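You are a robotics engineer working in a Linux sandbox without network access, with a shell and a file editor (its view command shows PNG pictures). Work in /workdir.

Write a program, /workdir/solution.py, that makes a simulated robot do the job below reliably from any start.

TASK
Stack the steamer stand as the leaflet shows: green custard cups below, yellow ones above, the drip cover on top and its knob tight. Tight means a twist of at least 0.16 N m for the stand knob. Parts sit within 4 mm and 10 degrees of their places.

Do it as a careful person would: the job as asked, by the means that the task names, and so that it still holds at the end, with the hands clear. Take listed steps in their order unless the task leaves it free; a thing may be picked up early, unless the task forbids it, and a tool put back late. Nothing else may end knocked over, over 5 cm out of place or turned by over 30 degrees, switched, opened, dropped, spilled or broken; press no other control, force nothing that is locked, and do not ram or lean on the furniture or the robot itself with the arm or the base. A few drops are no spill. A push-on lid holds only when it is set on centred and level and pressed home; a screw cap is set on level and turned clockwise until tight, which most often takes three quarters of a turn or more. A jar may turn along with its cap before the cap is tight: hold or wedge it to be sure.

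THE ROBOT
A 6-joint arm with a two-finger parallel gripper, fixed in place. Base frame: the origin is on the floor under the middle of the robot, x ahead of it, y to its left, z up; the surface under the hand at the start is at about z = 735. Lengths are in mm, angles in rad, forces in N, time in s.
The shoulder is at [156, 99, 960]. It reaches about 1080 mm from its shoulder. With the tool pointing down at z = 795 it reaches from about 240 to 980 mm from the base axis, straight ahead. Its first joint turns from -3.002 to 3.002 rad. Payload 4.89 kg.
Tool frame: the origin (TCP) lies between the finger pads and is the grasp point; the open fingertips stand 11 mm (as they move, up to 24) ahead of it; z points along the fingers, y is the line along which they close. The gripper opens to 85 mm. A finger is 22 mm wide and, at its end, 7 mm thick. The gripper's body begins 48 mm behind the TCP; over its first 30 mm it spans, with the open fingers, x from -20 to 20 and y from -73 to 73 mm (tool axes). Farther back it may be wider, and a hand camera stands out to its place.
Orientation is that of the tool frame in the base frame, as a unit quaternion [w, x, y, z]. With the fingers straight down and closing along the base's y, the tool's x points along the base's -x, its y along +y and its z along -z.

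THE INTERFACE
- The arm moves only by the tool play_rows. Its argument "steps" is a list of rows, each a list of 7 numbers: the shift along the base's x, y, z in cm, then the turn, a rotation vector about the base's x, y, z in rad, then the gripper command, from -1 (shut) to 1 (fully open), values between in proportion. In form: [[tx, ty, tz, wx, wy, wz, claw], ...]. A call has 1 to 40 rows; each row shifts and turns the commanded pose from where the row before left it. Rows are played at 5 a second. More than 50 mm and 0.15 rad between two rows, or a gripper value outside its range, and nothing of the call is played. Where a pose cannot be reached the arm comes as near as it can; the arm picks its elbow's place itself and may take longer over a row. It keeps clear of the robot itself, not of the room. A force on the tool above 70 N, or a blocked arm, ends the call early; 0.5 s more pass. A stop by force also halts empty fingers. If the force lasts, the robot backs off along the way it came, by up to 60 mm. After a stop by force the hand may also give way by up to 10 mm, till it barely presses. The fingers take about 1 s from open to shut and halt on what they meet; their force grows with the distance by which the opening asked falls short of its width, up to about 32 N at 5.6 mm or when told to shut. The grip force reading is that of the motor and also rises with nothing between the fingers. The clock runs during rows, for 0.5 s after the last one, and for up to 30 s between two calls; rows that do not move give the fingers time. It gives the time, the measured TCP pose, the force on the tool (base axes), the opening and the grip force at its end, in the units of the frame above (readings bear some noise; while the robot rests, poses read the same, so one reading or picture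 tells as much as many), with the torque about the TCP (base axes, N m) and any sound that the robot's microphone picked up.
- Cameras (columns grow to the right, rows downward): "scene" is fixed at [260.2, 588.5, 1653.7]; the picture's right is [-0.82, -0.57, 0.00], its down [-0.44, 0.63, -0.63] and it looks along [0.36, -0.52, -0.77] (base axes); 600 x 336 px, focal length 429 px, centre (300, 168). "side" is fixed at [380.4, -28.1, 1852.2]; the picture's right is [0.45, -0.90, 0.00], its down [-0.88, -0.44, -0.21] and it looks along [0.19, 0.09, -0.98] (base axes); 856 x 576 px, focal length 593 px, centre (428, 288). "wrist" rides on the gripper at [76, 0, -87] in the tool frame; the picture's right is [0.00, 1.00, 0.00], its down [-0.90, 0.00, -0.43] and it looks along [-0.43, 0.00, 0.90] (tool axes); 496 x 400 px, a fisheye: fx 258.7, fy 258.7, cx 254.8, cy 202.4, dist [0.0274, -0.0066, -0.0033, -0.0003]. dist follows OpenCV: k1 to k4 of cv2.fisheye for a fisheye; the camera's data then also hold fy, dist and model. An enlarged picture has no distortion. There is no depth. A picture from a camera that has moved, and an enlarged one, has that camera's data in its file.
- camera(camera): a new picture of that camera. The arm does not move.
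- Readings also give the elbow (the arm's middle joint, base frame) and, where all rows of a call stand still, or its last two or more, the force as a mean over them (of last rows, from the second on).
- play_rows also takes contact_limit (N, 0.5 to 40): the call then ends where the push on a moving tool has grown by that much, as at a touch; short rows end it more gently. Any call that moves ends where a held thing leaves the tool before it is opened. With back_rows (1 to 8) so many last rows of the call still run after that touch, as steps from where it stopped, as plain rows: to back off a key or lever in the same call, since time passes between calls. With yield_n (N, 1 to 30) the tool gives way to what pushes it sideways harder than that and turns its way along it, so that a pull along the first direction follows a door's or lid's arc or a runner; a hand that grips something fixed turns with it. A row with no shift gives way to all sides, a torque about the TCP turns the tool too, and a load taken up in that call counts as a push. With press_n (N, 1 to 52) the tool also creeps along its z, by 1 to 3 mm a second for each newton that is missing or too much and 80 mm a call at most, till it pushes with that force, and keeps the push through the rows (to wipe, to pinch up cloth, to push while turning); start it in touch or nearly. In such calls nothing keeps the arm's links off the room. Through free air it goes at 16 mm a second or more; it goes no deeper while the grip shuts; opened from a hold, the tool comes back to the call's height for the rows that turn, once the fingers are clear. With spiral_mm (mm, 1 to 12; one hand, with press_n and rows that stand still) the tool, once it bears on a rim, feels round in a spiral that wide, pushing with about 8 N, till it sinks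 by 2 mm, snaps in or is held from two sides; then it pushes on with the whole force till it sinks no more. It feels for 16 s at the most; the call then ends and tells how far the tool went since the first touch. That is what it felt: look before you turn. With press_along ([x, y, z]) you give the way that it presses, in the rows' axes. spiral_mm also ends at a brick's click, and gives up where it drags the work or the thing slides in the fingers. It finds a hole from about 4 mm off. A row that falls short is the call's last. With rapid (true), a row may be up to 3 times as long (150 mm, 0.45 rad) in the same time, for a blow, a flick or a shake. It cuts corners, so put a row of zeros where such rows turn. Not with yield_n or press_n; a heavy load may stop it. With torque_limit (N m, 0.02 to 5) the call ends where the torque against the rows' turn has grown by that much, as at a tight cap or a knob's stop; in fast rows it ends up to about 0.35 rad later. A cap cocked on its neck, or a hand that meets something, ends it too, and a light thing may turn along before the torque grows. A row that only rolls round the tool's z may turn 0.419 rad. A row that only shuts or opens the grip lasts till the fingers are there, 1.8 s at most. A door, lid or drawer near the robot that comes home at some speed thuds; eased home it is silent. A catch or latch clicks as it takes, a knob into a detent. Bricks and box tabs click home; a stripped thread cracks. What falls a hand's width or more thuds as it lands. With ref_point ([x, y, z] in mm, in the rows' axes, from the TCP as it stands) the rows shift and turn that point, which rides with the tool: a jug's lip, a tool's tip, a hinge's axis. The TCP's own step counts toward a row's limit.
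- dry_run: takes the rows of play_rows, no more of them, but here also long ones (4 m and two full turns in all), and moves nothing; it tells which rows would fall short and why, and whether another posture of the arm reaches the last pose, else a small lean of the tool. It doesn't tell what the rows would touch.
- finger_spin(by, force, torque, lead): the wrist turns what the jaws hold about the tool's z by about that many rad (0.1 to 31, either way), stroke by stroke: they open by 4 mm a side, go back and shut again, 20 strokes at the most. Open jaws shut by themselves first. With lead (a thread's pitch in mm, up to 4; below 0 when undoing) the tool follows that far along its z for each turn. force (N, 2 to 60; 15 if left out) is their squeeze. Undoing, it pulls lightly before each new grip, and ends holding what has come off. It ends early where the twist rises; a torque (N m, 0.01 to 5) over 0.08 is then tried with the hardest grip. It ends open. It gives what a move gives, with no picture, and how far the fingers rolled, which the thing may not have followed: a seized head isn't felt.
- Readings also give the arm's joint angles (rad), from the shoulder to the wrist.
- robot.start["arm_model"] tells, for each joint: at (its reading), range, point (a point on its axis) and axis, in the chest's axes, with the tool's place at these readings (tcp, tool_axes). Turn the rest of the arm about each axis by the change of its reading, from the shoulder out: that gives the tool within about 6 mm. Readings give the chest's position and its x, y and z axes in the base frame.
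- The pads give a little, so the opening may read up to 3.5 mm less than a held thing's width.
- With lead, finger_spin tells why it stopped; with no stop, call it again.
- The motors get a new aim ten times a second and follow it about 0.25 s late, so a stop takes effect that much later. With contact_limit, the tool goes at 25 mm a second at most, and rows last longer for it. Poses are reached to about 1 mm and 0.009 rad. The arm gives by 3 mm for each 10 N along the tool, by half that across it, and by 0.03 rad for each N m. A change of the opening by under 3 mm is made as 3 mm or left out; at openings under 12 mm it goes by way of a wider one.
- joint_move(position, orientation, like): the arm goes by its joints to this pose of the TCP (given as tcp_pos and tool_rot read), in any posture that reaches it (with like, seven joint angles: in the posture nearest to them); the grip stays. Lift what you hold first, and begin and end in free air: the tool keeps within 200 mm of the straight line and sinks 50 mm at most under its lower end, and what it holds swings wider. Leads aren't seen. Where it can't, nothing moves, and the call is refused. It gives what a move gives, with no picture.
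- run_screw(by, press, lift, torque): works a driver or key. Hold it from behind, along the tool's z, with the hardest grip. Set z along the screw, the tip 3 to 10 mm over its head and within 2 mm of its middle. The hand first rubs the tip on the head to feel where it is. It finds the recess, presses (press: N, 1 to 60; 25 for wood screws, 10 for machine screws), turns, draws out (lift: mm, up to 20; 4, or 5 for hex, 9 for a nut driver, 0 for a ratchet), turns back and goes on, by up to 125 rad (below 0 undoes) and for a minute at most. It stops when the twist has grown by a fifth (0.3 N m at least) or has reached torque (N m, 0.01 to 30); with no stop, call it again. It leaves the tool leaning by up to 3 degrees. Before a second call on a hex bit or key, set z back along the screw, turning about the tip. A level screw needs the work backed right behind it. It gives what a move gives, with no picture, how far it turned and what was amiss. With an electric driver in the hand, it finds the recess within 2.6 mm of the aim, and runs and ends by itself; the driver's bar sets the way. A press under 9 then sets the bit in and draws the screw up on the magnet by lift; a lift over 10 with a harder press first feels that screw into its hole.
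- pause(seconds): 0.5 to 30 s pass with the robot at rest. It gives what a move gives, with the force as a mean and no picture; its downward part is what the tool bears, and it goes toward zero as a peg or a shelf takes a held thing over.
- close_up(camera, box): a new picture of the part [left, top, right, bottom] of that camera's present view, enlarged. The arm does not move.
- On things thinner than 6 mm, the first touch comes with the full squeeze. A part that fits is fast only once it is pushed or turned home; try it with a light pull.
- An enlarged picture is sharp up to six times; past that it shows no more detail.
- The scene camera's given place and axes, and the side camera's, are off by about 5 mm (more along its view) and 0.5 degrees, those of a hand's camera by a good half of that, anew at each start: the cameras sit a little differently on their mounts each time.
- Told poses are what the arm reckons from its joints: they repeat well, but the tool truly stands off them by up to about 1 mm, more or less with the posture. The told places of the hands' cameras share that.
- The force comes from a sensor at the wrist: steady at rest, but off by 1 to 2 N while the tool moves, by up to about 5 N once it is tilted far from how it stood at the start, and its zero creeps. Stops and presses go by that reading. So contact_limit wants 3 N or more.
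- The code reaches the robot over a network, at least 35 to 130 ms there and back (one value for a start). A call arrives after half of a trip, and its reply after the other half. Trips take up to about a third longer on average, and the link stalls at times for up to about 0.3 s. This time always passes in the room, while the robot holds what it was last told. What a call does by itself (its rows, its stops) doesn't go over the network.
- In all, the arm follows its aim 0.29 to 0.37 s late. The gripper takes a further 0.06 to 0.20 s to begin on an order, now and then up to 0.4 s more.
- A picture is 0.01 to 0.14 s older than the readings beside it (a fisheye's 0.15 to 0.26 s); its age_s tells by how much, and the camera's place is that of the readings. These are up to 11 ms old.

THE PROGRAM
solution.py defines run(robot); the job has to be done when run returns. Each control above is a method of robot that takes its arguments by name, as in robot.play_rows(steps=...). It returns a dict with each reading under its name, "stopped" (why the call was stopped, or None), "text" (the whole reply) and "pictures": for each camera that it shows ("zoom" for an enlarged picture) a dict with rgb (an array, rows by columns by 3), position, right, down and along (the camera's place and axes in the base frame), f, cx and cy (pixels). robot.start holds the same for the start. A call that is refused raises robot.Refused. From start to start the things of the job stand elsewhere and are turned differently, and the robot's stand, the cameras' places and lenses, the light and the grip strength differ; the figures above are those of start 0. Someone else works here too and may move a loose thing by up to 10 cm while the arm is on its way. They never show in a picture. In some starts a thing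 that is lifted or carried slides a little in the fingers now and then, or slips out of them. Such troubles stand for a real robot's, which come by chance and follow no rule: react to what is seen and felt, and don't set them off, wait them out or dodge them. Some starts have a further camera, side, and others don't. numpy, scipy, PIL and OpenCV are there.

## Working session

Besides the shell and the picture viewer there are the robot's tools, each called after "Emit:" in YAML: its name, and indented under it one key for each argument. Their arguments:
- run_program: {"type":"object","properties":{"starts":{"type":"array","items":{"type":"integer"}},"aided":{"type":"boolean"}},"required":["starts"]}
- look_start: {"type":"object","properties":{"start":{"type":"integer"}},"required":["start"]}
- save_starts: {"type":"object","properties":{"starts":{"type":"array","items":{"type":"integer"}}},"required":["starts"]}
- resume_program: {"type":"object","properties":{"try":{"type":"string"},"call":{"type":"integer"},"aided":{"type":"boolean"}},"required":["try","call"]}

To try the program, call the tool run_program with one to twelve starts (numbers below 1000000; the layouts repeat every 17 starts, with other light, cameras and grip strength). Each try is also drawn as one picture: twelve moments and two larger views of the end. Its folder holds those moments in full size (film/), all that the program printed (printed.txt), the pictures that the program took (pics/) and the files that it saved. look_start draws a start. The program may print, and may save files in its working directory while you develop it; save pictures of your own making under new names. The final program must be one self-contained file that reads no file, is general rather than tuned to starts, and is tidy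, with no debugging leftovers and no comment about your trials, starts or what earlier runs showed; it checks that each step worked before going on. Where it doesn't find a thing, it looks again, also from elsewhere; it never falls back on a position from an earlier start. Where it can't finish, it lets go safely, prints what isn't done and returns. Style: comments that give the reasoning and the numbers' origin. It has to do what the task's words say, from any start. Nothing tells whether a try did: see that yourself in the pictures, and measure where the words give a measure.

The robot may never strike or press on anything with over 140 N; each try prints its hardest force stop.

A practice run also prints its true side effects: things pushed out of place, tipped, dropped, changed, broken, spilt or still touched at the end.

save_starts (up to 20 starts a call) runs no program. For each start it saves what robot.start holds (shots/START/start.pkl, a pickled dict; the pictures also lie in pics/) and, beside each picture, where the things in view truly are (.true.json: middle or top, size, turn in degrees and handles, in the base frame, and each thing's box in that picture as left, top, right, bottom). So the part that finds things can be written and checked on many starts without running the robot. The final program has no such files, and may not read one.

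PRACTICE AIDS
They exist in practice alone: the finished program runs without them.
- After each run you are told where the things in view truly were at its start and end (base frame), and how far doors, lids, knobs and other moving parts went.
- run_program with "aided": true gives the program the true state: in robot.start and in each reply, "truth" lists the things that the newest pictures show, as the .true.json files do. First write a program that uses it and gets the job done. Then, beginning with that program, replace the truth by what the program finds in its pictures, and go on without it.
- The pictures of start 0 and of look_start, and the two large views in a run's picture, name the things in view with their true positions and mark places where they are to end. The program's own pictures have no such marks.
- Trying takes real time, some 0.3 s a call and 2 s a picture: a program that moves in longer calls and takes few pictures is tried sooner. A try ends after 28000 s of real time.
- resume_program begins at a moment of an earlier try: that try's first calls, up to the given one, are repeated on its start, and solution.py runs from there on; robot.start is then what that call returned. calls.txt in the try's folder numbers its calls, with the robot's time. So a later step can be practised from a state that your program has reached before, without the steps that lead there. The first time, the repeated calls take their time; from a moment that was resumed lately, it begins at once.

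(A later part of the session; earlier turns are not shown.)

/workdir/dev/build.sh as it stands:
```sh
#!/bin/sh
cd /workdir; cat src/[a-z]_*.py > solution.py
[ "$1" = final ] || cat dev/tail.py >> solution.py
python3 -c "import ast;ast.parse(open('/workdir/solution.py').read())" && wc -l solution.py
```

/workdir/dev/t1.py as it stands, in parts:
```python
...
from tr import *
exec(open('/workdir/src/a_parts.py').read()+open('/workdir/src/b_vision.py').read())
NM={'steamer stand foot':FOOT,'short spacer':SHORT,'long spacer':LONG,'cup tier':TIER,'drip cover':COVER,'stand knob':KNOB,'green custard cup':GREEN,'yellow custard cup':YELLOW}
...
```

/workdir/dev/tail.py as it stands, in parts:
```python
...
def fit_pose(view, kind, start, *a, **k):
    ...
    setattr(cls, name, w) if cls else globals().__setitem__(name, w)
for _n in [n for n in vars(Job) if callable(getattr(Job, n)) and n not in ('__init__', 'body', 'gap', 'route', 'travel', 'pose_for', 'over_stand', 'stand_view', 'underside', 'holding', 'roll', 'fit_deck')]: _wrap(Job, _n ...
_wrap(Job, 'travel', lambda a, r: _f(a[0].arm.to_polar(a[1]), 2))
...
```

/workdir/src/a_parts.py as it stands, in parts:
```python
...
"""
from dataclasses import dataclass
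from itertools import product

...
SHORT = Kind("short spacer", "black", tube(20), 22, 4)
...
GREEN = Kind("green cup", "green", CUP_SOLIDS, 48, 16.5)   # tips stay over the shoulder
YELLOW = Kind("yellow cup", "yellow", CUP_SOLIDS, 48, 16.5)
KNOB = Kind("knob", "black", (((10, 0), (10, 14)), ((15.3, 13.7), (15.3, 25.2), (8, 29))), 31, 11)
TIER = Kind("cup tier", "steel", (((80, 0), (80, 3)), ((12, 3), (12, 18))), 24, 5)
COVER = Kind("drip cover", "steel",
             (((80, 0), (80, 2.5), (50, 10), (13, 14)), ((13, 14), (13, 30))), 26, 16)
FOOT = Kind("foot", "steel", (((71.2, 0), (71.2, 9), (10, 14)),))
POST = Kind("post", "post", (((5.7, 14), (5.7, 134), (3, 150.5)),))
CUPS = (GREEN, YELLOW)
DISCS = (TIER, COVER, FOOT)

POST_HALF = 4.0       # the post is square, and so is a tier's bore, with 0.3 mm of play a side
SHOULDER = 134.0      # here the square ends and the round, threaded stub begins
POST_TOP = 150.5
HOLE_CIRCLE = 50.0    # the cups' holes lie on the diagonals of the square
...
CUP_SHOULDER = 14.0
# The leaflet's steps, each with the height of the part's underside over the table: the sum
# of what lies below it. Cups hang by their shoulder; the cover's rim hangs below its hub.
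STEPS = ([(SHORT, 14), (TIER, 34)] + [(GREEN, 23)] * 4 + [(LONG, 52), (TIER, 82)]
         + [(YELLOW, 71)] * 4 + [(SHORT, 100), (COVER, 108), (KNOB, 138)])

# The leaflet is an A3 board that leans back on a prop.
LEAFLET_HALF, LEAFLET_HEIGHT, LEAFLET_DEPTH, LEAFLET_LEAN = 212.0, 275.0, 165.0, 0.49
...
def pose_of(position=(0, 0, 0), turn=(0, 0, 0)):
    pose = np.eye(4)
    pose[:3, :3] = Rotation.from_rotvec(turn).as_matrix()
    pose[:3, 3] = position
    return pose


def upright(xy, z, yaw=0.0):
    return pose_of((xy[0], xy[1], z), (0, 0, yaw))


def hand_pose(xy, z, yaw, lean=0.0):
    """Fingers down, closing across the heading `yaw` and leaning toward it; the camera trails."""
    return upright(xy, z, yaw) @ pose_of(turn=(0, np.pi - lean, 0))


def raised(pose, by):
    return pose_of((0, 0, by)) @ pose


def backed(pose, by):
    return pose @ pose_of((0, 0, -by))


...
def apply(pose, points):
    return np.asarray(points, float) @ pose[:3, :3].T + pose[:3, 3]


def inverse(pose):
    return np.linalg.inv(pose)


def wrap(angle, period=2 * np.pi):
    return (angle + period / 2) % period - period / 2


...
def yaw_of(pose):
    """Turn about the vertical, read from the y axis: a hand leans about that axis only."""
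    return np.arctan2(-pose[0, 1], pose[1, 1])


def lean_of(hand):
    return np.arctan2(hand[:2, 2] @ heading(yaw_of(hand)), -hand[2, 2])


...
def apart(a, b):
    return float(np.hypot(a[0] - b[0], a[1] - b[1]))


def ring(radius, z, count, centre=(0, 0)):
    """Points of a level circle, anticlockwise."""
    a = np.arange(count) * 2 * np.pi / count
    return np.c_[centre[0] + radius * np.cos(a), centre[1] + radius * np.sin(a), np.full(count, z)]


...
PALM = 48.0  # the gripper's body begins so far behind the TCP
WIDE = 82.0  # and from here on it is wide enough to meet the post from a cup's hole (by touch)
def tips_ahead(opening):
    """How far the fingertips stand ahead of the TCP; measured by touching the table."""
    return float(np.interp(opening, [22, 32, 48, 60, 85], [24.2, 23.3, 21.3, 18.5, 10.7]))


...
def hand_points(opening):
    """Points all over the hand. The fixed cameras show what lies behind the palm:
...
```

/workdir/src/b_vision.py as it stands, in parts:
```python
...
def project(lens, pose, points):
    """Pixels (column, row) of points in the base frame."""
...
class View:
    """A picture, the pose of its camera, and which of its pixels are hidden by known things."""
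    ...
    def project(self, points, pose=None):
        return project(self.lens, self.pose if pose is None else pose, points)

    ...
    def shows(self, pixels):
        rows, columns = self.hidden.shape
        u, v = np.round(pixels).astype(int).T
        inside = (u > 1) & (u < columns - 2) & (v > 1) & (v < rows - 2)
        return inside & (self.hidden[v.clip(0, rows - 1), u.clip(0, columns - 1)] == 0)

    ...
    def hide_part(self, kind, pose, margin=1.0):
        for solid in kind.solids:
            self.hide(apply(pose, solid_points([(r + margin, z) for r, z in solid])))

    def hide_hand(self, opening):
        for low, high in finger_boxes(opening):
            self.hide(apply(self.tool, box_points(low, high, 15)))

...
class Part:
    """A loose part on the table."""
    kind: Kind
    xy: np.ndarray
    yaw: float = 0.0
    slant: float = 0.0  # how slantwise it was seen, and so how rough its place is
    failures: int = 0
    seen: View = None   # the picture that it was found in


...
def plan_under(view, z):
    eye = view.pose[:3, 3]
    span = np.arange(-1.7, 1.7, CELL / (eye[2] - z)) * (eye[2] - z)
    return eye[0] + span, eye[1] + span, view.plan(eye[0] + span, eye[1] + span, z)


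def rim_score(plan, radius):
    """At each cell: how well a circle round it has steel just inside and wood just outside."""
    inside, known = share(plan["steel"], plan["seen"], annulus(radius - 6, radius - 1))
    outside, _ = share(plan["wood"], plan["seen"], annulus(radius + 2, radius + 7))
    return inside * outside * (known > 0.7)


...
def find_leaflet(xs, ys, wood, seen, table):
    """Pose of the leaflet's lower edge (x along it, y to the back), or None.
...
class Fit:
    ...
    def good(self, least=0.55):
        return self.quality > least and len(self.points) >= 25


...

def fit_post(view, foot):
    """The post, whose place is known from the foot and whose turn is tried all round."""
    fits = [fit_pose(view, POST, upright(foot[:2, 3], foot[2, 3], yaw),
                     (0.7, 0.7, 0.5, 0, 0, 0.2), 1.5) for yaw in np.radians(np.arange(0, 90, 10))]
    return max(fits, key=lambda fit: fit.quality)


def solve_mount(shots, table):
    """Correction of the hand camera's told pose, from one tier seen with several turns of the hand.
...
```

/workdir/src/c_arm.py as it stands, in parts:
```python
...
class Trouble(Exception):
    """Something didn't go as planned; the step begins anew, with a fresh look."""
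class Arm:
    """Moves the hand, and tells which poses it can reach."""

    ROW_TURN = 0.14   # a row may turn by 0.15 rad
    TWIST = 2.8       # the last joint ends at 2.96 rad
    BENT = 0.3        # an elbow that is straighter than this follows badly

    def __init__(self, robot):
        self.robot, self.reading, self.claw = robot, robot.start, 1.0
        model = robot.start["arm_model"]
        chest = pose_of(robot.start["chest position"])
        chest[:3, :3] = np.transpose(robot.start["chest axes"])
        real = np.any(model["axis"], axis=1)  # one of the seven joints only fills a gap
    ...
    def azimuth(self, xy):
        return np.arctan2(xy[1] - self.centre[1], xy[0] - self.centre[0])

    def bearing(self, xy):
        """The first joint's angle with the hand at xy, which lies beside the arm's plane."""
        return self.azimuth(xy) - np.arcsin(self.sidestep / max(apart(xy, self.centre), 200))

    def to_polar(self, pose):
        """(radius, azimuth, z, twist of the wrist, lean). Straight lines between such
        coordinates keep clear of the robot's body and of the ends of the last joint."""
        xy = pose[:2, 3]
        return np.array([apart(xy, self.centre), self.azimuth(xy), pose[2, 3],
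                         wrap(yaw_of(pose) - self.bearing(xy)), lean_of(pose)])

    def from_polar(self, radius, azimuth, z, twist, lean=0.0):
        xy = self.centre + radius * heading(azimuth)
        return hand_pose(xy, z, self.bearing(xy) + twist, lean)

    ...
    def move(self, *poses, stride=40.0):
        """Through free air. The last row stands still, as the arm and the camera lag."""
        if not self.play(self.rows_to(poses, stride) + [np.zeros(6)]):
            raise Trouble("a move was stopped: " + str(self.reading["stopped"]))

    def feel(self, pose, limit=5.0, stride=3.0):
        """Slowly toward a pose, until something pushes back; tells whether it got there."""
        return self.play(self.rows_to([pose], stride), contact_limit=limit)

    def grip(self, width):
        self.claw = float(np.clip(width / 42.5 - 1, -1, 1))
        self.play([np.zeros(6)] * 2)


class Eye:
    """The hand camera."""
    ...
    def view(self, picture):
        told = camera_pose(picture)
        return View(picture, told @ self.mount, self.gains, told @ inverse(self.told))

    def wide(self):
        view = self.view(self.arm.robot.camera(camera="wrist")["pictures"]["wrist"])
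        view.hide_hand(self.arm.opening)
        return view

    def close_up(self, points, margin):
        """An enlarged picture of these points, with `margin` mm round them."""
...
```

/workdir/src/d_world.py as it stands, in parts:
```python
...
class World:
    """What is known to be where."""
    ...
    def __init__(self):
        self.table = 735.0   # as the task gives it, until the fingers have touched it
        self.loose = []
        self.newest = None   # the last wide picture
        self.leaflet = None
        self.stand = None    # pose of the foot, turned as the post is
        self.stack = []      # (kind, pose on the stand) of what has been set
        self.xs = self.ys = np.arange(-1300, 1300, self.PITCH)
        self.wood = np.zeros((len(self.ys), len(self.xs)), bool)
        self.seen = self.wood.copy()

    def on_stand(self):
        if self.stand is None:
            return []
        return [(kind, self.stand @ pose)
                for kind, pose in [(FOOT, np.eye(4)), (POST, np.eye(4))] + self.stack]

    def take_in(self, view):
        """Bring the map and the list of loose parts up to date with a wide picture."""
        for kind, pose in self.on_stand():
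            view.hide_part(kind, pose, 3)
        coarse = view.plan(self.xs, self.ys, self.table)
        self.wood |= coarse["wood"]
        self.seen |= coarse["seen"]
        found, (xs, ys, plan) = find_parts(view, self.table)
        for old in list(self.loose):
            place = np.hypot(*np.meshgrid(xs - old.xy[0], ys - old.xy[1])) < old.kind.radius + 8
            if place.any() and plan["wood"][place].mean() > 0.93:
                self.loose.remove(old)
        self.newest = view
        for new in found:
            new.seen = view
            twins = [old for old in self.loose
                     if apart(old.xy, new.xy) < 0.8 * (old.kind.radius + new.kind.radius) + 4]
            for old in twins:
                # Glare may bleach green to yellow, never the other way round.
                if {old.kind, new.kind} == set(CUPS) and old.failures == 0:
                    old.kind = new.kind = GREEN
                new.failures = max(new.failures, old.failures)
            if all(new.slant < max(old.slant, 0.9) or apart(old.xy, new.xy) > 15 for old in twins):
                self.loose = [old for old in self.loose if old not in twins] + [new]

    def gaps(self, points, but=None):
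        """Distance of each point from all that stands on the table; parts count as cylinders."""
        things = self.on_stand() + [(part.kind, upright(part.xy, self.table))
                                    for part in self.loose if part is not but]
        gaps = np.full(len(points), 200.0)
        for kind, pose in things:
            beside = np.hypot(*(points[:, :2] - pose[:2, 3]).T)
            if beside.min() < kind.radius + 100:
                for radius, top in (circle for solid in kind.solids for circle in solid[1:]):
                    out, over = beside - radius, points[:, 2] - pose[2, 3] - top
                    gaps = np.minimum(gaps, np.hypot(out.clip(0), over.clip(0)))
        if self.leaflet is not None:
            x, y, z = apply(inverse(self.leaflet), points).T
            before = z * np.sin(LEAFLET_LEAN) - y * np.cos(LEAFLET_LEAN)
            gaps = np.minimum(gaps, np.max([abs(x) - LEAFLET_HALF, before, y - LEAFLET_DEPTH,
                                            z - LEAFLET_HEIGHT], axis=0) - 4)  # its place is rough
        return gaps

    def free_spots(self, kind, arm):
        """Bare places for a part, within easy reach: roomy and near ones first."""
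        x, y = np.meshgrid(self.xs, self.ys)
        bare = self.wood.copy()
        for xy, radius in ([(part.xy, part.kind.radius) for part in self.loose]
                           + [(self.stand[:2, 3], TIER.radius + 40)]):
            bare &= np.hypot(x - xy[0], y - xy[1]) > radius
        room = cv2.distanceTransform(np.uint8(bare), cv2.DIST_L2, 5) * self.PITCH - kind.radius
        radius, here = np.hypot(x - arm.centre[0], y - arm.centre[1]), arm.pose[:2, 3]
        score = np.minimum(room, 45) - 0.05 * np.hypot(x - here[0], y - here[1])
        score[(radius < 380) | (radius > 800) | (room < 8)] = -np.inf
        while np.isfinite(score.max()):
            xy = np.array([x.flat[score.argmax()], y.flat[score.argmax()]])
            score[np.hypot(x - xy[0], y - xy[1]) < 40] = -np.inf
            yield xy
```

```bash
cd /workdir && cp -r src src_008 && python3 - <<'E'
import re
def sub(path, old, new):
    s=open(path).read(); assert s.count(old)==1,(path,old,s.count(old)); open(path,'w').write(s.replace(old,new))
a='src/a_parts.py'
sub(a,'from dataclasses import dataclass\n','from contextlib import suppress\nfrom dataclasses import dataclass\n')
sub(a,'DISCS = (TIER, COVER, FOOT)\n','DISCS = (TIER, COVER, FOOT)\nLOOK_ALIKE = {GREEN: YELLOW, YELLOW: GREEN, SHORT: KNOB, KNOB: SHORT}  # from afar\n')
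sub(a,'''# of what lies below it. Cups hang by their shoulder; the cover's rim hangs below its hub.
''','''# of what lies below it. Cups hang by their shoulder; the cover's rim hangs below its hub.
# The knob is first set on the start of its thread, and then screwed down onto the cover.
''')
sub(a,'(COVER, 108), (KNOB, 138)])\n','(COVER, 109), (KNOB, 145)])\nKNOB_SEAT = 139.0\n')

b='src/b_vision.py'
sub(b,'''    failures: int = 0
''','''    sure: bool = False  # whether a close-up has told its kind
    failures: int = 0
''')
sub(b,'''def fit_post(view, foot):''','''def cup_kind(view, pose):
    """By the rim, which glare doesn't bleach: green to red is 1.25 on green, 0.75 on yellow."""
    pixels = view.project(apply(pose, ring(22, 29.5, 60)))
    u, v = np.round(pixels[view.shows(pixels)]).astype(int).T
    return GREEN if np.median(view.rgb[v, u, 1] - view.rgb[v, u, 0]) > 0 else YELLOW


def fit_post(view, foot):''')

c='src/c_arm.py'
sub(c,'''            raise Trouble("a move was stopped: " + str(self.reading["stopped"]))''',
'''            raise Trouble(f"a move fell short ({self.reading['stopped'] or 'out of reach'})")''')
sub(c,'''    def grip(self, width):''','''    def roll(self, twist, **limits):
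        """Turn the plumb hand to this twist of the wrist; a lower one is clockwise from above."""
        angle = twist - self.to_polar(self.pose)[3]
        count = int(abs(angle) / self.ROW_ROLL) + 1
        return self.play([np.r_[0, 0, 0, -self.pose[:3, 2] * angle / count]] * count, **limits)

    def grip(self, width):''')
sub(c,'''    ROW_TURN = 0.14   # a row may turn by 0.15 rad
''','''    ROW_TURN = 0.14   # a row may turn by 0.15 rad,
    ROW_ROLL = 0.4    # or by 0.419 about the tool's own axis
''')

d='src/d_world.py'
sub(d,'''        self.stack = []      # (kind, pose on the stand) of what has been set
''','''        self.stack = []      # (kind, pose on the stand) of what has been set
        self.doubt = 0.0     # how far the stand may be from there
''')
sub(d,'''        for old in list(self.loose):
            place = np.hypot(*np.meshgrid(xs - old.xy[0], ys - old.xy[1])) < old.kind.radius + 8
            if place.any() and plan["wood"][place].mean() > 0.93:
                self.loose.remove(old)
''','''        eye = view.pose[:3, 3]
        for old in list(self.loose):
            place = np.hypot(*np.meshgrid(xs - old.xy[0], ys - old.xy[1])) < old.kind.radius + 8
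            steep = apart(old.xy, eye) < 1.2 * (eye[2] - self.table)  # else steel mirrors wood
            if steep and plan["wood"][place].mean() > 0.93:
                self.loose.remove(old)
''')
sub(d,'''                # Glare may bleach green to yellow, never the other way round.
                if {old.kind, new.kind} == set(CUPS) and old.failures == 0:
                    old.kind = new.kind = GREEN
                new.failures = max(new.failures, old.failures)
''','''                if old.sure and new.kind in (old.kind, LOOK_ALIKE.get(old.kind)):
                    new.kind, new.sure = old.kind, True
                elif {old.kind, new.kind} == set(CUPS):
                    old.kind = new.kind = GREEN  # glare bleaches green to yellow, not the reverse
                new.failures = max(new.failures, old.failures)
''')
sub(d,'''        things = self.on_stand() + [(part.kind, upright(part.xy, self.table))
                                    for part in self.loose if part is not but]
        gaps = np.full(len(points), 200.0)
        for kind, pose in things:
            beside = np.hypot(*(points[:, :2] - pose[:2, 3]).T)
''','''        things = [(kind, pose, self.doubt) for kind, pose in self.on_stand()]
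        things += [(part.kind, upright(part.xy, self.table), 0)
                   for part in self.loose if part is not but]
        gaps = np.full(len(points), 200.0)
        for kind, pose, doubt in things:
            beside = np.hypot(*(points[:, :2] - pose[:2, 3]).T) - doubt
''')
sub(d,'''[(self.stand[:2, 3], TIER.radius + 40)]''','''[(self.stand[:2, 3], TIER.radius + 40 + self.doubt)]''')
E
cat > src/e_job.py <<'E'


# ---------------------------------------------------------------------------- the job

SQUEEZE = 8.0   # asking this much under a part's width gives the full grip, about 32 N
SLACK = 14.0    # and this much over it lets the fingers pass beside the part
HOVER = 55.0    # fingertips this high over the table clear every loose part by 25 mm
OVER_POST = POST_TOP + 20       # height of a held part's underside over the stand
OVER_STAND = OVER_POST + 35     # and that of the empty hand
OVER_ALL = LEAFLET_HEIGHT + 65
PUSHED = 110.0  # someone else may move a thing by 100 mm
SWING = 2.65    # the wrist turns from so far on one side to so far on the other, to screw
TIGHT = 0.25    # N m: the 0.16 that are asked, and room for the sensor's noise and drift


def part_points(kind):
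    """Points all over a part, also across a disc's underside."""
    rings = [circle for solid in kind.solids for circle in solid]
    rings += [(r, 0) for r in np.arange(kind.solids[0][0][0], 0, -14)]
    return np.vstack([ring(r, z, 8 + int(r / 2)) for r, z in rings])


class Job:
    def __init__(self, robot):
        self.arm, self.world = Arm(robot), World()
        self.eye = Eye(self.arm)
        self.troubles = (Trouble, robot.Refused)
        self.held = None   # (kind, pose in the tool frame)
        self.aim = None    # the pose on the stand where that part is to end
        self.deck = None   # (kind, pose) of the stand's topmost disc, as last measured
        scene = robot.start["pictures"]["scene"]
        along = np.array(scene["along"])
        self.ahead = self.arm.azimuth(
            scene["position"] + along * (self.world.table - scene["position"][2]) / along[2])

    # ------------------------------------------------------------------------ getting about

    def body(self, opening=None):
        """Points of the hand and of what it holds, in the tool frame."""
        points = hand_points(self.arm.opening if opening is None else opening)
        if self.held:
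            points = np.vstack([points, apply(self.held[1], part_points(self.held[0]))])
        return points

    def gap(self, pose, body, but=None):
        """Room between the robot and all else at a pose of the hand; below 0 if out of reach."""
        links = self.arm.links(pose)
        if links is None:
            return -1.0
        thickness = 58  # of the forearm and the wrist's housings, from their axes
        return min(self.world.gaps(apply(pose, body), but).min(),
                   self.world.gaps(links).min() - thickness,
                   links[:, 2].min() - self.world.table - thickness)

    def route(self, goal, widest, height):
        """A way to the goal that swings round within a radius, at a height or over it; or None."""
        arm, world, body = self.arm, self.world, self.body()
        ends = np.array([arm.to_polar(pose) for pose in (arm.pose, arm.pose, goal, goal)])
        ends[1:3, 0], ends[1:3, 2] = ends[1:3, 0].clip(0, widest), height
        places = [ends[0]]
        for a, b in zip(ends, ends[1:]):  # checked every 28 mm and every 0.2 rad
            count = (abs(b - a) / (28, min(0.2, 28 / max(a[0], b[0])), 40, 0.2, 0.2)).max()
            places += list(np.linspace(a, b, 1 + int(np.ceil(count - 0.01)))[1:])
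        poses = [arm.from_polar(*place) for place in places]
        # Where it gets tight, the hand goes over the stand's height: early, and on a ramp.
        top = max([world.table + POST_TOP] + [pose[2, 3] + kind.height
                                              for kind, pose in world.on_stand()]) + 20
        needs = np.array([0 if self.gap(pose, body) > 18 else top - (body @ pose[2, :3]).min()
                          for pose in poses])
        steps = abs(np.subtract.outer(*[np.arange(len(poses))] * 2))
        needs = (needs - 30 * (steps - 1).clip(0)).max(1)
        poses = [raised(pose, max(0, need - pose[2, 3])) for pose, need in zip(poses, needs)]
        return poses + [goal] if all(self.gap(pose, body) > 3 for pose in poses) else None

    def travel(self, goal):
        """A load goes low, where it has the shortest fall; the empty hand goes high."""
        height = (min if self.held else max)(self.arm.pose[2, 3], goal[2, 3])
        for widest, least in ((np.inf, 0), (800, 0), (720, 0), (620, 0), (620, OVER_ALL)):
            poses = self.route(goal, widest, max(height, self.world.table + least))
            if poses:
                return self.arm.move(*poses, stride=32 if self.held else 45)
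        raise Trouble("there is no free way")

    def pose_for(self, xy, z, yaw):
        """The hand's pose, at this yaw, that has the held part upright, z over the table."""
        tool = inverse(self.held[1])
        return upright(xy, self.world.table + z, yaw - yaw_of(tool)) @ tool

    def over(self, xy, yaw):
        """The hand's pose over a place on the stand, clear of the post."""
        if self.held:
            return self.pose_for(xy, OVER_POST, yaw)
        return hand_pose(xy, self.world.table + OVER_STAND, yaw)

    # ------------------------------------------------------------------------ looking round

    def survey(self, shift=0.0):
        """Wide pictures from over the leaflet's height, round where the scene camera aims."""
        near = [(500, a, 0.0) for a in (-0.6, 0, 0.6)]
        far = [(700, a, 0.3) for a in (0.72, 0.24, -0.24, -0.72)]
        side = 1 if self.arm.azimuth(self.arm.pose[:2, 3]) < self.ahead else -1
        for radius, angle, lean in near + far:
            self.travel(self.arm.from_polar(radius + 100 * shift, self.ahead + side * (angle + shift),
                                            self.world.table + OVER_ALL, 0.2, lean))
            self.world.take_in(self.eye.wide())

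    def view_of(self, xy):
        """A wide picture from over a place, or from as near to it as the hand safely gets."""
        arm = self.arm
        for height, short in product((OVER_STAND, OVER_ALL), (30, 90, 150, 210, 270)):
            pose = arm.from_polar(max(apart(xy, arm.centre) - short, 360), arm.azimuth(xy),
                                  self.world.table + height, 0.2, short / 600 - 0.05)
            if self.gap(pose, self.body()) > 25:
                self.travel(pose)
                return self.eye.wide()
        raise Trouble("there is no place to look from")

    def find(self, kind):
        """A loose part of this kind that has just been seen from close by.

        If none is where it was, the table is surveyed anew, from other places each time;
        then those that look alike and haven't been seen in a close-up come into question."""
        world = self.world
        for shift in (None, 0.0, 0.3, -0.3):
            known = [part for part in world.loose if part.kind is kind]
            if shift is not None:
                self.survey(shift)
                known = ([part for part in world.loose if part.kind is kind]
                         or [p for p in world.loose if p.kind is LOOK_ALIKE.get(kind) and not p.sure])
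            here = self.arm.pose[:2, 3]
            for part in sorted(known, key=lambda p: (p.failures, apart(p.xy, here))):
                world.take_in(self.view_of(part.xy))
                fresh = [p for p in world.loose if p.kind is part.kind and p.seen is world.newest
                         and p.failures <= part.failures and apart(p.xy, part.xy) < PUSHED]
                if fresh:
                    return min(fresh, key=lambda p: apart(p.xy, part.xy))
        raise Trouble(f"no {kind.name} is in sight")

    # ------------------------------------------------------------------------ getting ready

    def map_table(self):
        world = self.world
        self.survey()
        world.leaflet = find_leaflet(world.xs, world.ys, world.wood, world.seen, world.table)
        foot = self.find(FOOT)
        world.loose.remove(foot)
        world.stand = upright(foot.xy, world.table)
        self.deck = (FOOT, world.stand)

    def touch_table(self):
        arm, world = self.arm, self.world
        arm.grip(22)
        for xy in world.free_spots(GREEN, arm):
            above = hand_pose(xy, world.table + HOVER + tips_ahead(22), arm.azimuth(xy))
            if min(self.gap(pose, self.body()) for pose in (above, raised(above, -HOVER))) < 15:
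                continue
            self.travel(above)
            touched = not arm.feel(raised(above, -HOVER - 20), limit=4, stride=2.5)
            height = arm.pose[2, 3] - tips_ahead(arm.opening)
            arm.move(above)
            if touched and abs(height - world.table) < 12:  # else a part lay there
                world.table = world.stand[2, 3] = height
                return arm.grip(85)
        raise Trouble("the table isn't where it should be")

    def calibrate(self):
        """Measure how the camera sits, on a tier seen with three turns and from two heights."""
        arm, world = self.arm, self.world
        part = self.find(TIER)
        part.failures += 1
        tier, shots = upright(part.xy, world.table, part.yaw), []
        for height, twist in ((205, -2.1), (205, 0), (205, 2.1), (110, 1.0), (110, 0), (110, -1.0)):
            pose = hand_pose(part.xy, world.table + height, arm.bearing(part.xy) + twist)
            if len(shots) < 4 and self.gap(pose, self.body()) > 20:
                self.travel(pose)
                view = self.eye.close_up(apply(tier, part_points(TIER)), 18)
                fit = fit_pose(view, TIER, tier, (8, 8, 4, 0.01, 0.01, 0.1), 14)
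                if fit.good(0.7):
                    shots.append((view, fit))
        if len(shots) >= 3:
            mount, error = solve_mount(shots, world.table)
            if error < 0.35:  # sound pictures agree to 0.2 mm
                self.eye.mount, part.failures = self.eye.mount @ mount, 0
                return
        raise Trouble("the pictures of the tier don't agree")

    # ------------------------------------------------------------------------ the stand

    @property
    def post(self):
        return self.world.stand[:2, 3]

    def stand_view(self, kind, pose, margin):
        """A close-up of a part on the stand; what rises above it, or is held, is hidden."""
        view = self.eye.close_up(apply(pose, part_points(kind)), margin)
        for other, place in self.world.on_stand():
            above = other not in DISCS and place[2, 3] + other.height > pose[2, 3] + 10
            if kind is not KNOB and (other is POST or kind in DISCS and above):
                view.hide_part(other, place, 2)
        if self.held:
            view.hide_part(self.held[0], view.tool @ self.held[1], 4)
        return view

    def fit_deck(self, kind, pose):
        tilt = 0.002 if kind is FOOT else 0.04  # the others rock on the post
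        return fit_pose(self.stand_view(kind, pose, 14), kind, pose,
                        (4, 4, 1, tilt, tilt, 0.06 * (kind is TIER)), 8)

    def take_deck(self, kind, pose):
        """The post stands in the hub of the topmost disc."""
        self.deck, hub = (kind, pose), apply(pose, (0, 0, 9))
        play = 1.2 if kind is COVER else 0  # of its round bore on the post
        if apart(hub, self.post) > play:
            self.world.stand = upright(hub, self.world.table, yaw_of(self.world.stand))

    def lose_stand(self):
        self.world.doubt = PUSHED
        raise Trouble("the stand isn't where it was")

    def locate_stand(self):
        fit = self.fit_deck(*self.deck)
        if not fit.good():
            self.lose_stand()
        self.take_deck(self.deck[0], fit.pose)

    def find_stand(self):
        """Look for the stand round its last place, by its topmost disc's rim, and measure it."""
        world, (kind, old) = self.world, self.deck
        xs, ys, plan = plan_under(self.view_of(self.post), old[2, 3] + kind.solids[0][1][1])
        x, y = np.meshgrid(xs - old[0, 3], ys - old[1, 3])
        score = rim_score(plan, kind.radius) * (np.hypot(x, y) < PUSHED + 20)
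        if score.max() > 0.2:  # cups hide much of a rim
            shift = pose_of((x.flat[score.argmax()], y.flat[score.argmax()], 0))
            world.stand, self.deck = shift @ world.stand, (kind, shift @ old)
        world.doubt = 0.0
        self.travel(self.over(self.post, self.arm.azimuth(self.post)))
        self.locate_stand()
        if kind is FOOT:  # from then on, the first tier tells the square post's turn
            view = self.eye.close_up(apply(world.stand, ring(6, SHOULDER - 8, 8)), 4)
            fit = fit_post(view, world.stand)
            if not fit.good(0.6):
                raise Trouble("the post's faces can't be made out")
            world.stand = upright(self.post, world.table, yaw_of(fit.pose))

    def glance_at_stand(self):
        """A held disc hides what lies below it: see from beside the stand that it hasn't moved."""
        arm, body = self.arm, self.body()
        poses = [self.over(self.post, arm.bearing(self.post) + twist) @ pose_of((-90, 150 * side, 0))
                 for twist, side in product(np.arange(-2.4, 2.5, 0.4), (-1, 1))]
        poses.sort(key=lambda pose: apart(pose[:2, 3], arm.pose[:2, 3])
                   + 100 * abs(arm.to_polar(pose)[3] - 0.2))
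        self.travel(next((p for p in poses if self.gap(p, body) > 20), poses[0]))
        fit = self.fit_deck(*self.deck)
        if not fit.good() or apart(fit.pose[:2, 3], self.deck[1][:2, 3]) > 2.5:
            self.lose_stand()

    # ------------------------------------------------------------------------ picking up

    def plan_grasp(self, part):
        """The roomiest grasp; the hand leans outward only for a part beyond its plumb reach."""
        arm, world, kind = self.arm, self.world, part.kind
        body, best, choice = self.body(kind.width + SLACK), -np.inf, None
        for lean, twist in product((0, 0.3, 0.45, 0.6), 0.2 + np.arange(-11, 11) * 0.26):
            cost = 2 * abs(twist - 0.2) + (8 + 5 * lean) * (lean > 0)
            if 14 - cost <= best or lean and abs(twist) > 1:
                continue
            # The middle of the fingertips' edge lies on the part's axis; no corner is too low.
            tips = hand_pose(part.xy, world.table + kind.tips + 11.5 * np.sin(lean),
                             arm.bearing(part.xy) + twist, lean)
            grasp = backed(tips, tips_ahead(kind.width))
            hover = backed(grasp, HOVER / np.cos(lean))
            gap = min(self.gap(grasp, body, part), self.gap(hover, body, part), 14)
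            if gap > 2 and gap - cost > best and arm.links(raised(hover, 125)) is not None:
                best, choice = gap - cost, (grasp, hover)
        if choice is None:
            raise Trouble(f"the hand can't get at the {kind.name}")
        return choice

    def measure(self, part):
        """The exact pose of a part on the table; this also settles its kind."""
        rough = upright(part.xy, self.world.table, part.yaw)
        view = self.eye.close_up(apply(rough, part_points(part.kind)), 14)
        for kind in filter(None, (part.kind, LOOK_ALIKE.get(part.kind))):
            fit = fit_pose(view, kind, rough, (6, 6, 0.7, 0, 0, 0.1 * (kind is TIER)), 8)
            # A cup's wall, a third of its outline, may mirror the table and show no edge.
            if fit.good(0.75) if kind not in CUPS else fit.good() and cup_kind(view, fit.pose) is kind:
                part.kind, part.sure = kind, True
                return fit.pose
        raise Trouble(f"the {part.kind.name} isn't as it was seen")

    def still_there(self, kind, pose):
        view = self.eye.close_up(apply(pose, part_points(kind)), 10)
        fit = fit_pose(view, kind, pose, (3, 3, 0.3, 0, 0, 0), 5)
        return fit.good(0.35) and apart(fit.pose[:2, 3], pose[:2, 3]) < 1.5

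    def pick_up(self, kind):
        arm, world = self.arm, self.world
        part = self.find(kind)
        part.failures += 1
        grasp, hover = self.plan_grasp(part)
        arm.grip(part.kind.width + SLACK)
        self.travel(hover)
        pose = self.measure(part)
        if part.kind is not kind:
            part.failures = 0
            raise Trouble(f"that is a {part.kind.name}, not a {kind.name}")
        shift = pose_of([*(pose[:2, 3] - part.xy), 0])
        grasp, hover, part.xy = shift @ grasp, shift @ hover, pose[:2, 3]
        arm.move(backed(grasp, HOVER - 20))
        if not (arm.feel(grasp, stride=5) and self.still_there(kind, pose)):
            arm.move(hover)
            raise Trouble(f"the {kind.name} isn't between the fingers")
        arm.grip(kind.width - SQUEEZE)
        if not self.grips(kind):
            arm.grip(kind.width + SLACK)
            arm.move(hover)
            raise Trouble(f"the fingers missed the {kind.name}")
        held = inverse(arm.pose) @ upright(part.xy, world.table, yaw_of(pose if kind is TIER else grasp))
        held[1, 3] = 0  # the fingers have centred it
        world.loose.remove(part)
        self.held = (kind, held)
        arm.move(raised(grasp, HOVER), stride=14)
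        self.check_hold()

    def grips(self, kind):
        return abs(self.arm.opening - kind.width) < 3.5  # so much the pads may give

    def check_hold(self):
        """See how far the part has slid down between the pads."""
        kind, held = self.held
        if not self.grips(kind):
            raise Trouble(f"the {kind.name} has slipped out")
        view = self.eye.close_up(apply(self.arm.pose @ held, part_points(kind)), 10)
        pads = view.tool @ pose_of((0, 0, tips_ahead(kind.width) - 7))
        fit = fit_pose(view, kind, view.tool @ held, (0.7, 0.3, 5, 0.003, 0.04, 0.02 * (kind is TIER)),
                       9, pads)
        if not fit.good(0.3):  # the fingers hide a cup's clearest edges
            raise Trouble(f"the {kind.name} sits badly in the fingers")
        held[2, 3] = (inverse(view.tool) @ fit.pose)[2, 3]

    def let_go(self):
        self.held = None
        self.arm.grip(self.arm.opening + SLACK)

    def set_aside(self):
        """Stand the held part on a free place of the table."""
        arm, world, (kind, held) = self.arm, self.world, self.held
        body, self.aim = self.body(kind.width + SLACK), None
        for xy in world.free_spots(kind, arm):
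            for twist in (0.2, 0.7, -0.3, 1.2, -0.8, 1.8, -1.4):
                pose = self.pose_for(xy, 0, arm.bearing(xy) + twist)
                if min(self.gap(pose, body), self.gap(raised(pose, HOVER), body)) > 6:
                    self.travel(raised(pose, HOVER))
                    arm.move(raised(pose, 20))
                    arm.feel(raised(pose, -8), limit=4)
                    world.loose.append(Part(kind, xy, yaw_of(pose @ held), sure=True))
                    self.let_go()
                    return arm.move(backed(pose, HOVER))
        raise Trouble("there is no free place on the table")

    def fetch(self, kind):
        self.pick_up(kind)
        if abs(lean_of(self.arm.pose)) > 0.1:  # bring it nearer, then take it plumb
            self.set_aside()
            self.pick_up(kind)

    # ------------------------------------------------------------------------ setting

    def underside(self):
        return (self.arm.pose @ self.held[1])[2, 3] - self.world.table

    def hover_over_post(self, seat, yaw):
        if self.held[0] in DISCS:
            self.glance_at_stand()
            self.travel(self.over(self.post, yaw))
        else:
            self.travel(self.over(self.post, yaw))
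            self.locate_stand()
        self.aim = upright((0, 0), seat)
        self.check_hold()
        self.arm.move(self.pose_for(self.post, POST_TOP + 4, yaw))

    def thread(self, seat):
        """Put the held part over the post and lower it as far as the palm allows."""
        arm, (kind, held) = self.arm, self.held
        yaw = arm.azimuth(self.post)
        if kind is TIER:
            yaw += wrap(yaw_of(self.world.stand) + yaw_of(inverse(held)) - yaw, np.pi / 2)
        self.hover_over_post(seat, yaw)
        lowest = max(seat - 0.5, POST_TOP + 2.5 - PALM - held[2, 3])
        # The shoulder's bevel centres the part with a little push. A square bore that is
        # turned by more than its play of 0.07 rad stays there, and other turns are tried.
        for turn in (0, 0, 0.07, -0.07, 0.14, -0.14):
            if turn:
                arm.move(self.pose_for(self.post, SHOULDER + 4, yaw + turn))
            arm.feel(self.pose_for(self.post, lowest, yaw + turn), limit=7)
            if abs(self.underside() - SHOULDER) > 7:
                break
        if self.underside() > SHOULDER - 7:
            arm.move(self.over(self.post, yaw + turn))
            self.lose_stand()
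        for _ in range(3):  # it may rub on the way down
            if self.underside() > lowest + 2:
                arm.feel(self.pose_for(self.post, lowest, yaw + turn), limit=7)
        self.aim = upright((0, 0), seat, turn)
        self.let_go()
        arm.move(self.over(self.post, yaw + turn), stride=20)

    def set_cup(self, seat):
        """Hang the held cup in a free hole, with the fingers across and the camera outside."""
        arm, world, (kind, _) = self.arm, self.world, self.held

        def holes():
            return apply(self.deck[1] @ pose_of(turn=(0, 0, np.pi / 4)), ring(HOLE_CIRCLE, 3, 4))

        def twist(hole):
            return wrap(np.arctan2(*(self.post - hole[:2])[::-1]) - arm.bearing(hole))

        # Where the wrist runs out, the fingers stand askew, so that hole is filled first;
        # then the one opposite, as a lopsided tier tilts on the post.
        cups = [pose[:2, 3] for other, pose in world.on_stand() if other is kind]
        index = max(range(4), key=lambda i: (min([apart(holes()[i], cup) for cup in cups] + [99]) // 30,
                                             abs(twist(holes()[i]))))
        yaw = arm.bearing(holes()[index]) + np.clip(twist(holes()[index]), -arm.TWIST, arm.TWIST)
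        self.travel(self.over(holes()[index], yaw))
        self.locate_stand()
        hole = holes()[index]
        plate = hole[2] - world.table
        self.aim = inverse(world.stand) @ upright(hole, world.table + seat)
        self.check_hold()
        arm.move(self.over(hole, yaw), self.pose_for(hole, plate + 12, yaw), stride=25)
        seated = self.pose_for(hole, plate - CUP_SHOULDER, yaw)
        lowest = world.table + POST_TOP + 1.5 - WIDE
        arm.feel(raised(seated, max(0, lowest - seated[2, 3])))
        self.check_hold()
        if self.underside() > plate - 2:
            arm.move(self.over(hole, yaw))
            raise Trouble(f"the {kind.name} doesn't go into its hole")
        self.let_go()
        arm.move(self.over(hole, yaw), stride=25)

    def start_knob(self, seat):
        """Set the knob on the stub and give it most of a turn, so that it stays there."""
        arm = self.arm
        yaw = arm.bearing(self.post) + SWING
        self.hover_over_post(seat, yaw)
        touched = not arm.feel(self.pose_for(self.post, seat - 8, yaw), limit=4)
        self.check_hold()
        if not touched or self.underside() > POST_TOP - 2:
            arm.move(self.over(self.post, yaw))
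            self.lose_stand()
        arm.roll(-SWING, press_n=8, torque_limit=0.15)
        self.let_go()
        arm.move(self.over(self.post, yaw_of(arm.pose)))

    def sits(self, kind, within=3.5):
        """Whether a part that has been let go is seen where it was to end."""
        if kind in DISCS:
            pose = self.world.stand @ self.aim
            fit = self.fit_deck(kind, pose)
        else:
            self.locate_stand()
            pose = self.world.stand @ self.aim
            if kind in CUPS:  # it tilts with its tier
                deck = self.deck[1]
                pose = deck @ pose_of((*apply(inverse(deck), pose[:3, 3])[:2], 3 - CUP_SHOULDER))
            fit = fit_pose(self.stand_view(kind, pose, 8), kind, pose, (1, 1, 2, 0, 0, 0), 5)
        if not fit.good(0.5) or np.linalg.norm(fit.pose[:3, 3] - pose[:3, 3]) > within:
            return False
        if kind in DISCS:
            self.take_deck(kind, fit.pose)
        return True

    def step(self, kind, seat):
        """Fetch a part and set it, unless the last attempt has left it in its place after all."""
        if self.aim is not None:
            xy = (self.world.stand @ self.aim)[:2, 3]
            self.travel(self.over(xy, self.arm.bearing(xy) + 0.8))
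        if self.aim is None or not self.sits(kind):
            self.aim = None
            self.fetch(kind)
            (self.set_cup if kind in CUPS else self.start_knob if kind is KNOB else self.thread)(seat)
            if not self.sits(kind):
                raise Trouble(f"the {kind.name} isn't seen in its place")
        self.world.stack.append((kind, self.aim))
        self.aim = None

    # ------------------------------------------------------------------------ the knob

    def draw_tight(self, idle):
        """Turn on in small steps, which don't overshoot, and read the twist at rest.

        It grows by about 0.4 N m a rad. The press keeps the foot from turning along."""
        arm, twists = self.arm, [0.0]
        for _ in range(16):
            arm.play([np.r_[0, 0, 0, 0.07 * arm.pose[:3, 2]]] + [np.zeros(6)] * 3, press_n=10)
            twists.append(arm.reading["moment"][2] - idle)
            if np.mean(twists[-2:]) > TIGHT:
                return True
        return False

    def tighten(self):
        """Screw the knob down stroke by stroke; a stroke moves it by just under 1 mm."""
        arm, world = self.arm, self.world
        yaw = arm.bearing(self.post) + SWING
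        self.travel(self.over(self.post, yaw))
        self.locate_stand()
        grasp = hand_pose(self.post, world.table + KNOB_SEAT + KNOB.tips + 2 + tips_ahead(KNOB.width), yaw)
        snug = tight = False
        for _ in range(16):
            arm.grip(KNOB.width + SLACK)
            arm.roll(SWING)
            if not arm.feel(grasp, stride=5):
                raise Trouble("a finger met something beside the knob")
            idle = arm.reading["moment"][2]
            arm.grip(KNOB.width - SQUEEZE)
            if not self.grips(KNOB):
                raise Trouble("the fingers missed the knob")
            tight = snug and self.draw_tight(idle)
            if tight:
                break
            snug = not arm.roll(-SWING, press_n=8, torque_limit=0.15)
        self.let_go()
        arm.move(self.over(self.post, yaw_of(arm.pose)))
        self.aim = upright((0, 0), KNOB_SEAT)
        if not (tight and self.sits(KNOB, within=2.5)):
            raise Trouble("the knob isn't tight on the cover")

    # ------------------------------------------------------------------------ troubles

    def empty_hand(self):
        if self.held and self.grips(self.held[0]):
            self.set_aside()
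        elif self.held or self.grips(KNOB):
            self.let_go()

    def insist(self, action, *arguments):
        """After a trouble: empty the hand, look what has changed there, and try again."""
        for attempt in range(6):
            try:
                if attempt:
                    place = self.arm.pose[:2, 3]
                    self.empty_hand()
                    if self.world.doubt:
                        self.find_stand()
                    self.world.take_in(self.view_of(place))
                return action(*arguments)
            except self.troubles as trouble:
                reason = str(trouble)
                print(f"Beginning the step anew, as {reason}.")
        raise Trouble(reason)

    def withdraw(self):
        arm = self.arm
        with suppress(*self.troubles):
            self.empty_hand()
            self.travel(arm.from_polar(450, arm.azimuth(arm.pose[:2, 3]), self.world.table + OVER_ALL, 0.2))


def run(robot):
    job = Job(robot)
    try:
        for action in (job.map_table, job.touch_table, job.calibrate, job.find_stand):
            job.insist(action)
        for kind, seat in STEPS:
            job.insist(job.step, kind, seat)
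        job.insist(job.tighten)
        print("The stand is stacked and its knob is tight.")
    except Trouble as trouble:
        left = [f"setting the {kind.name}" for kind, _ in STEPS[len(job.world.stack):]]
        print(f"Gave up, as {trouble}. Not done:", ", ".join(left + ["tightening the knob."]))
    job.withdraw()
E
python3 - <<'E'
def sub(path, old, new):
    s=open(path).read(); assert s.count(old)==1,(path,old,s.count(old)); open(path,'w').write(s.replace(old,new))
c='/workdir/src/c_arm.py'
sub(c,'''        return View(picture, told @ self.mount, self.gains, told @ inverse(self.told))

    def wide(self):
        view = self.view(self.arm.robot.camera(camera="wrist")["pictures"]["wrist"])
        view.hide_hand(self.arm.opening)
        return view
''','''        view = View(picture, told @ self.mount, self.gains, told @ inverse(self.told))
        view.hide_hand(self.arm.opening)
        return view

    def wide(self):
        return self.view(self.arm.robot.camera(camera="wrist")["pictures"]["wrist"])
''')
t='/workdir/dev/tail.py'
sub(t,"'over_stand', 'stand_view', 'underside', 'holding', 'roll', 'fit_deck')","'over', 'stand_view', 'underside', 'grips', 'take_deck', 'insist', 'fit_deck', 'empty_hand')")
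sub(t,"and n not in (","and n != 'post' and n not in (")
E
dev/build.sh && python3 -m pyflakes solution.py 2>/dev/null | head
```

```text
1503 solution.py
```

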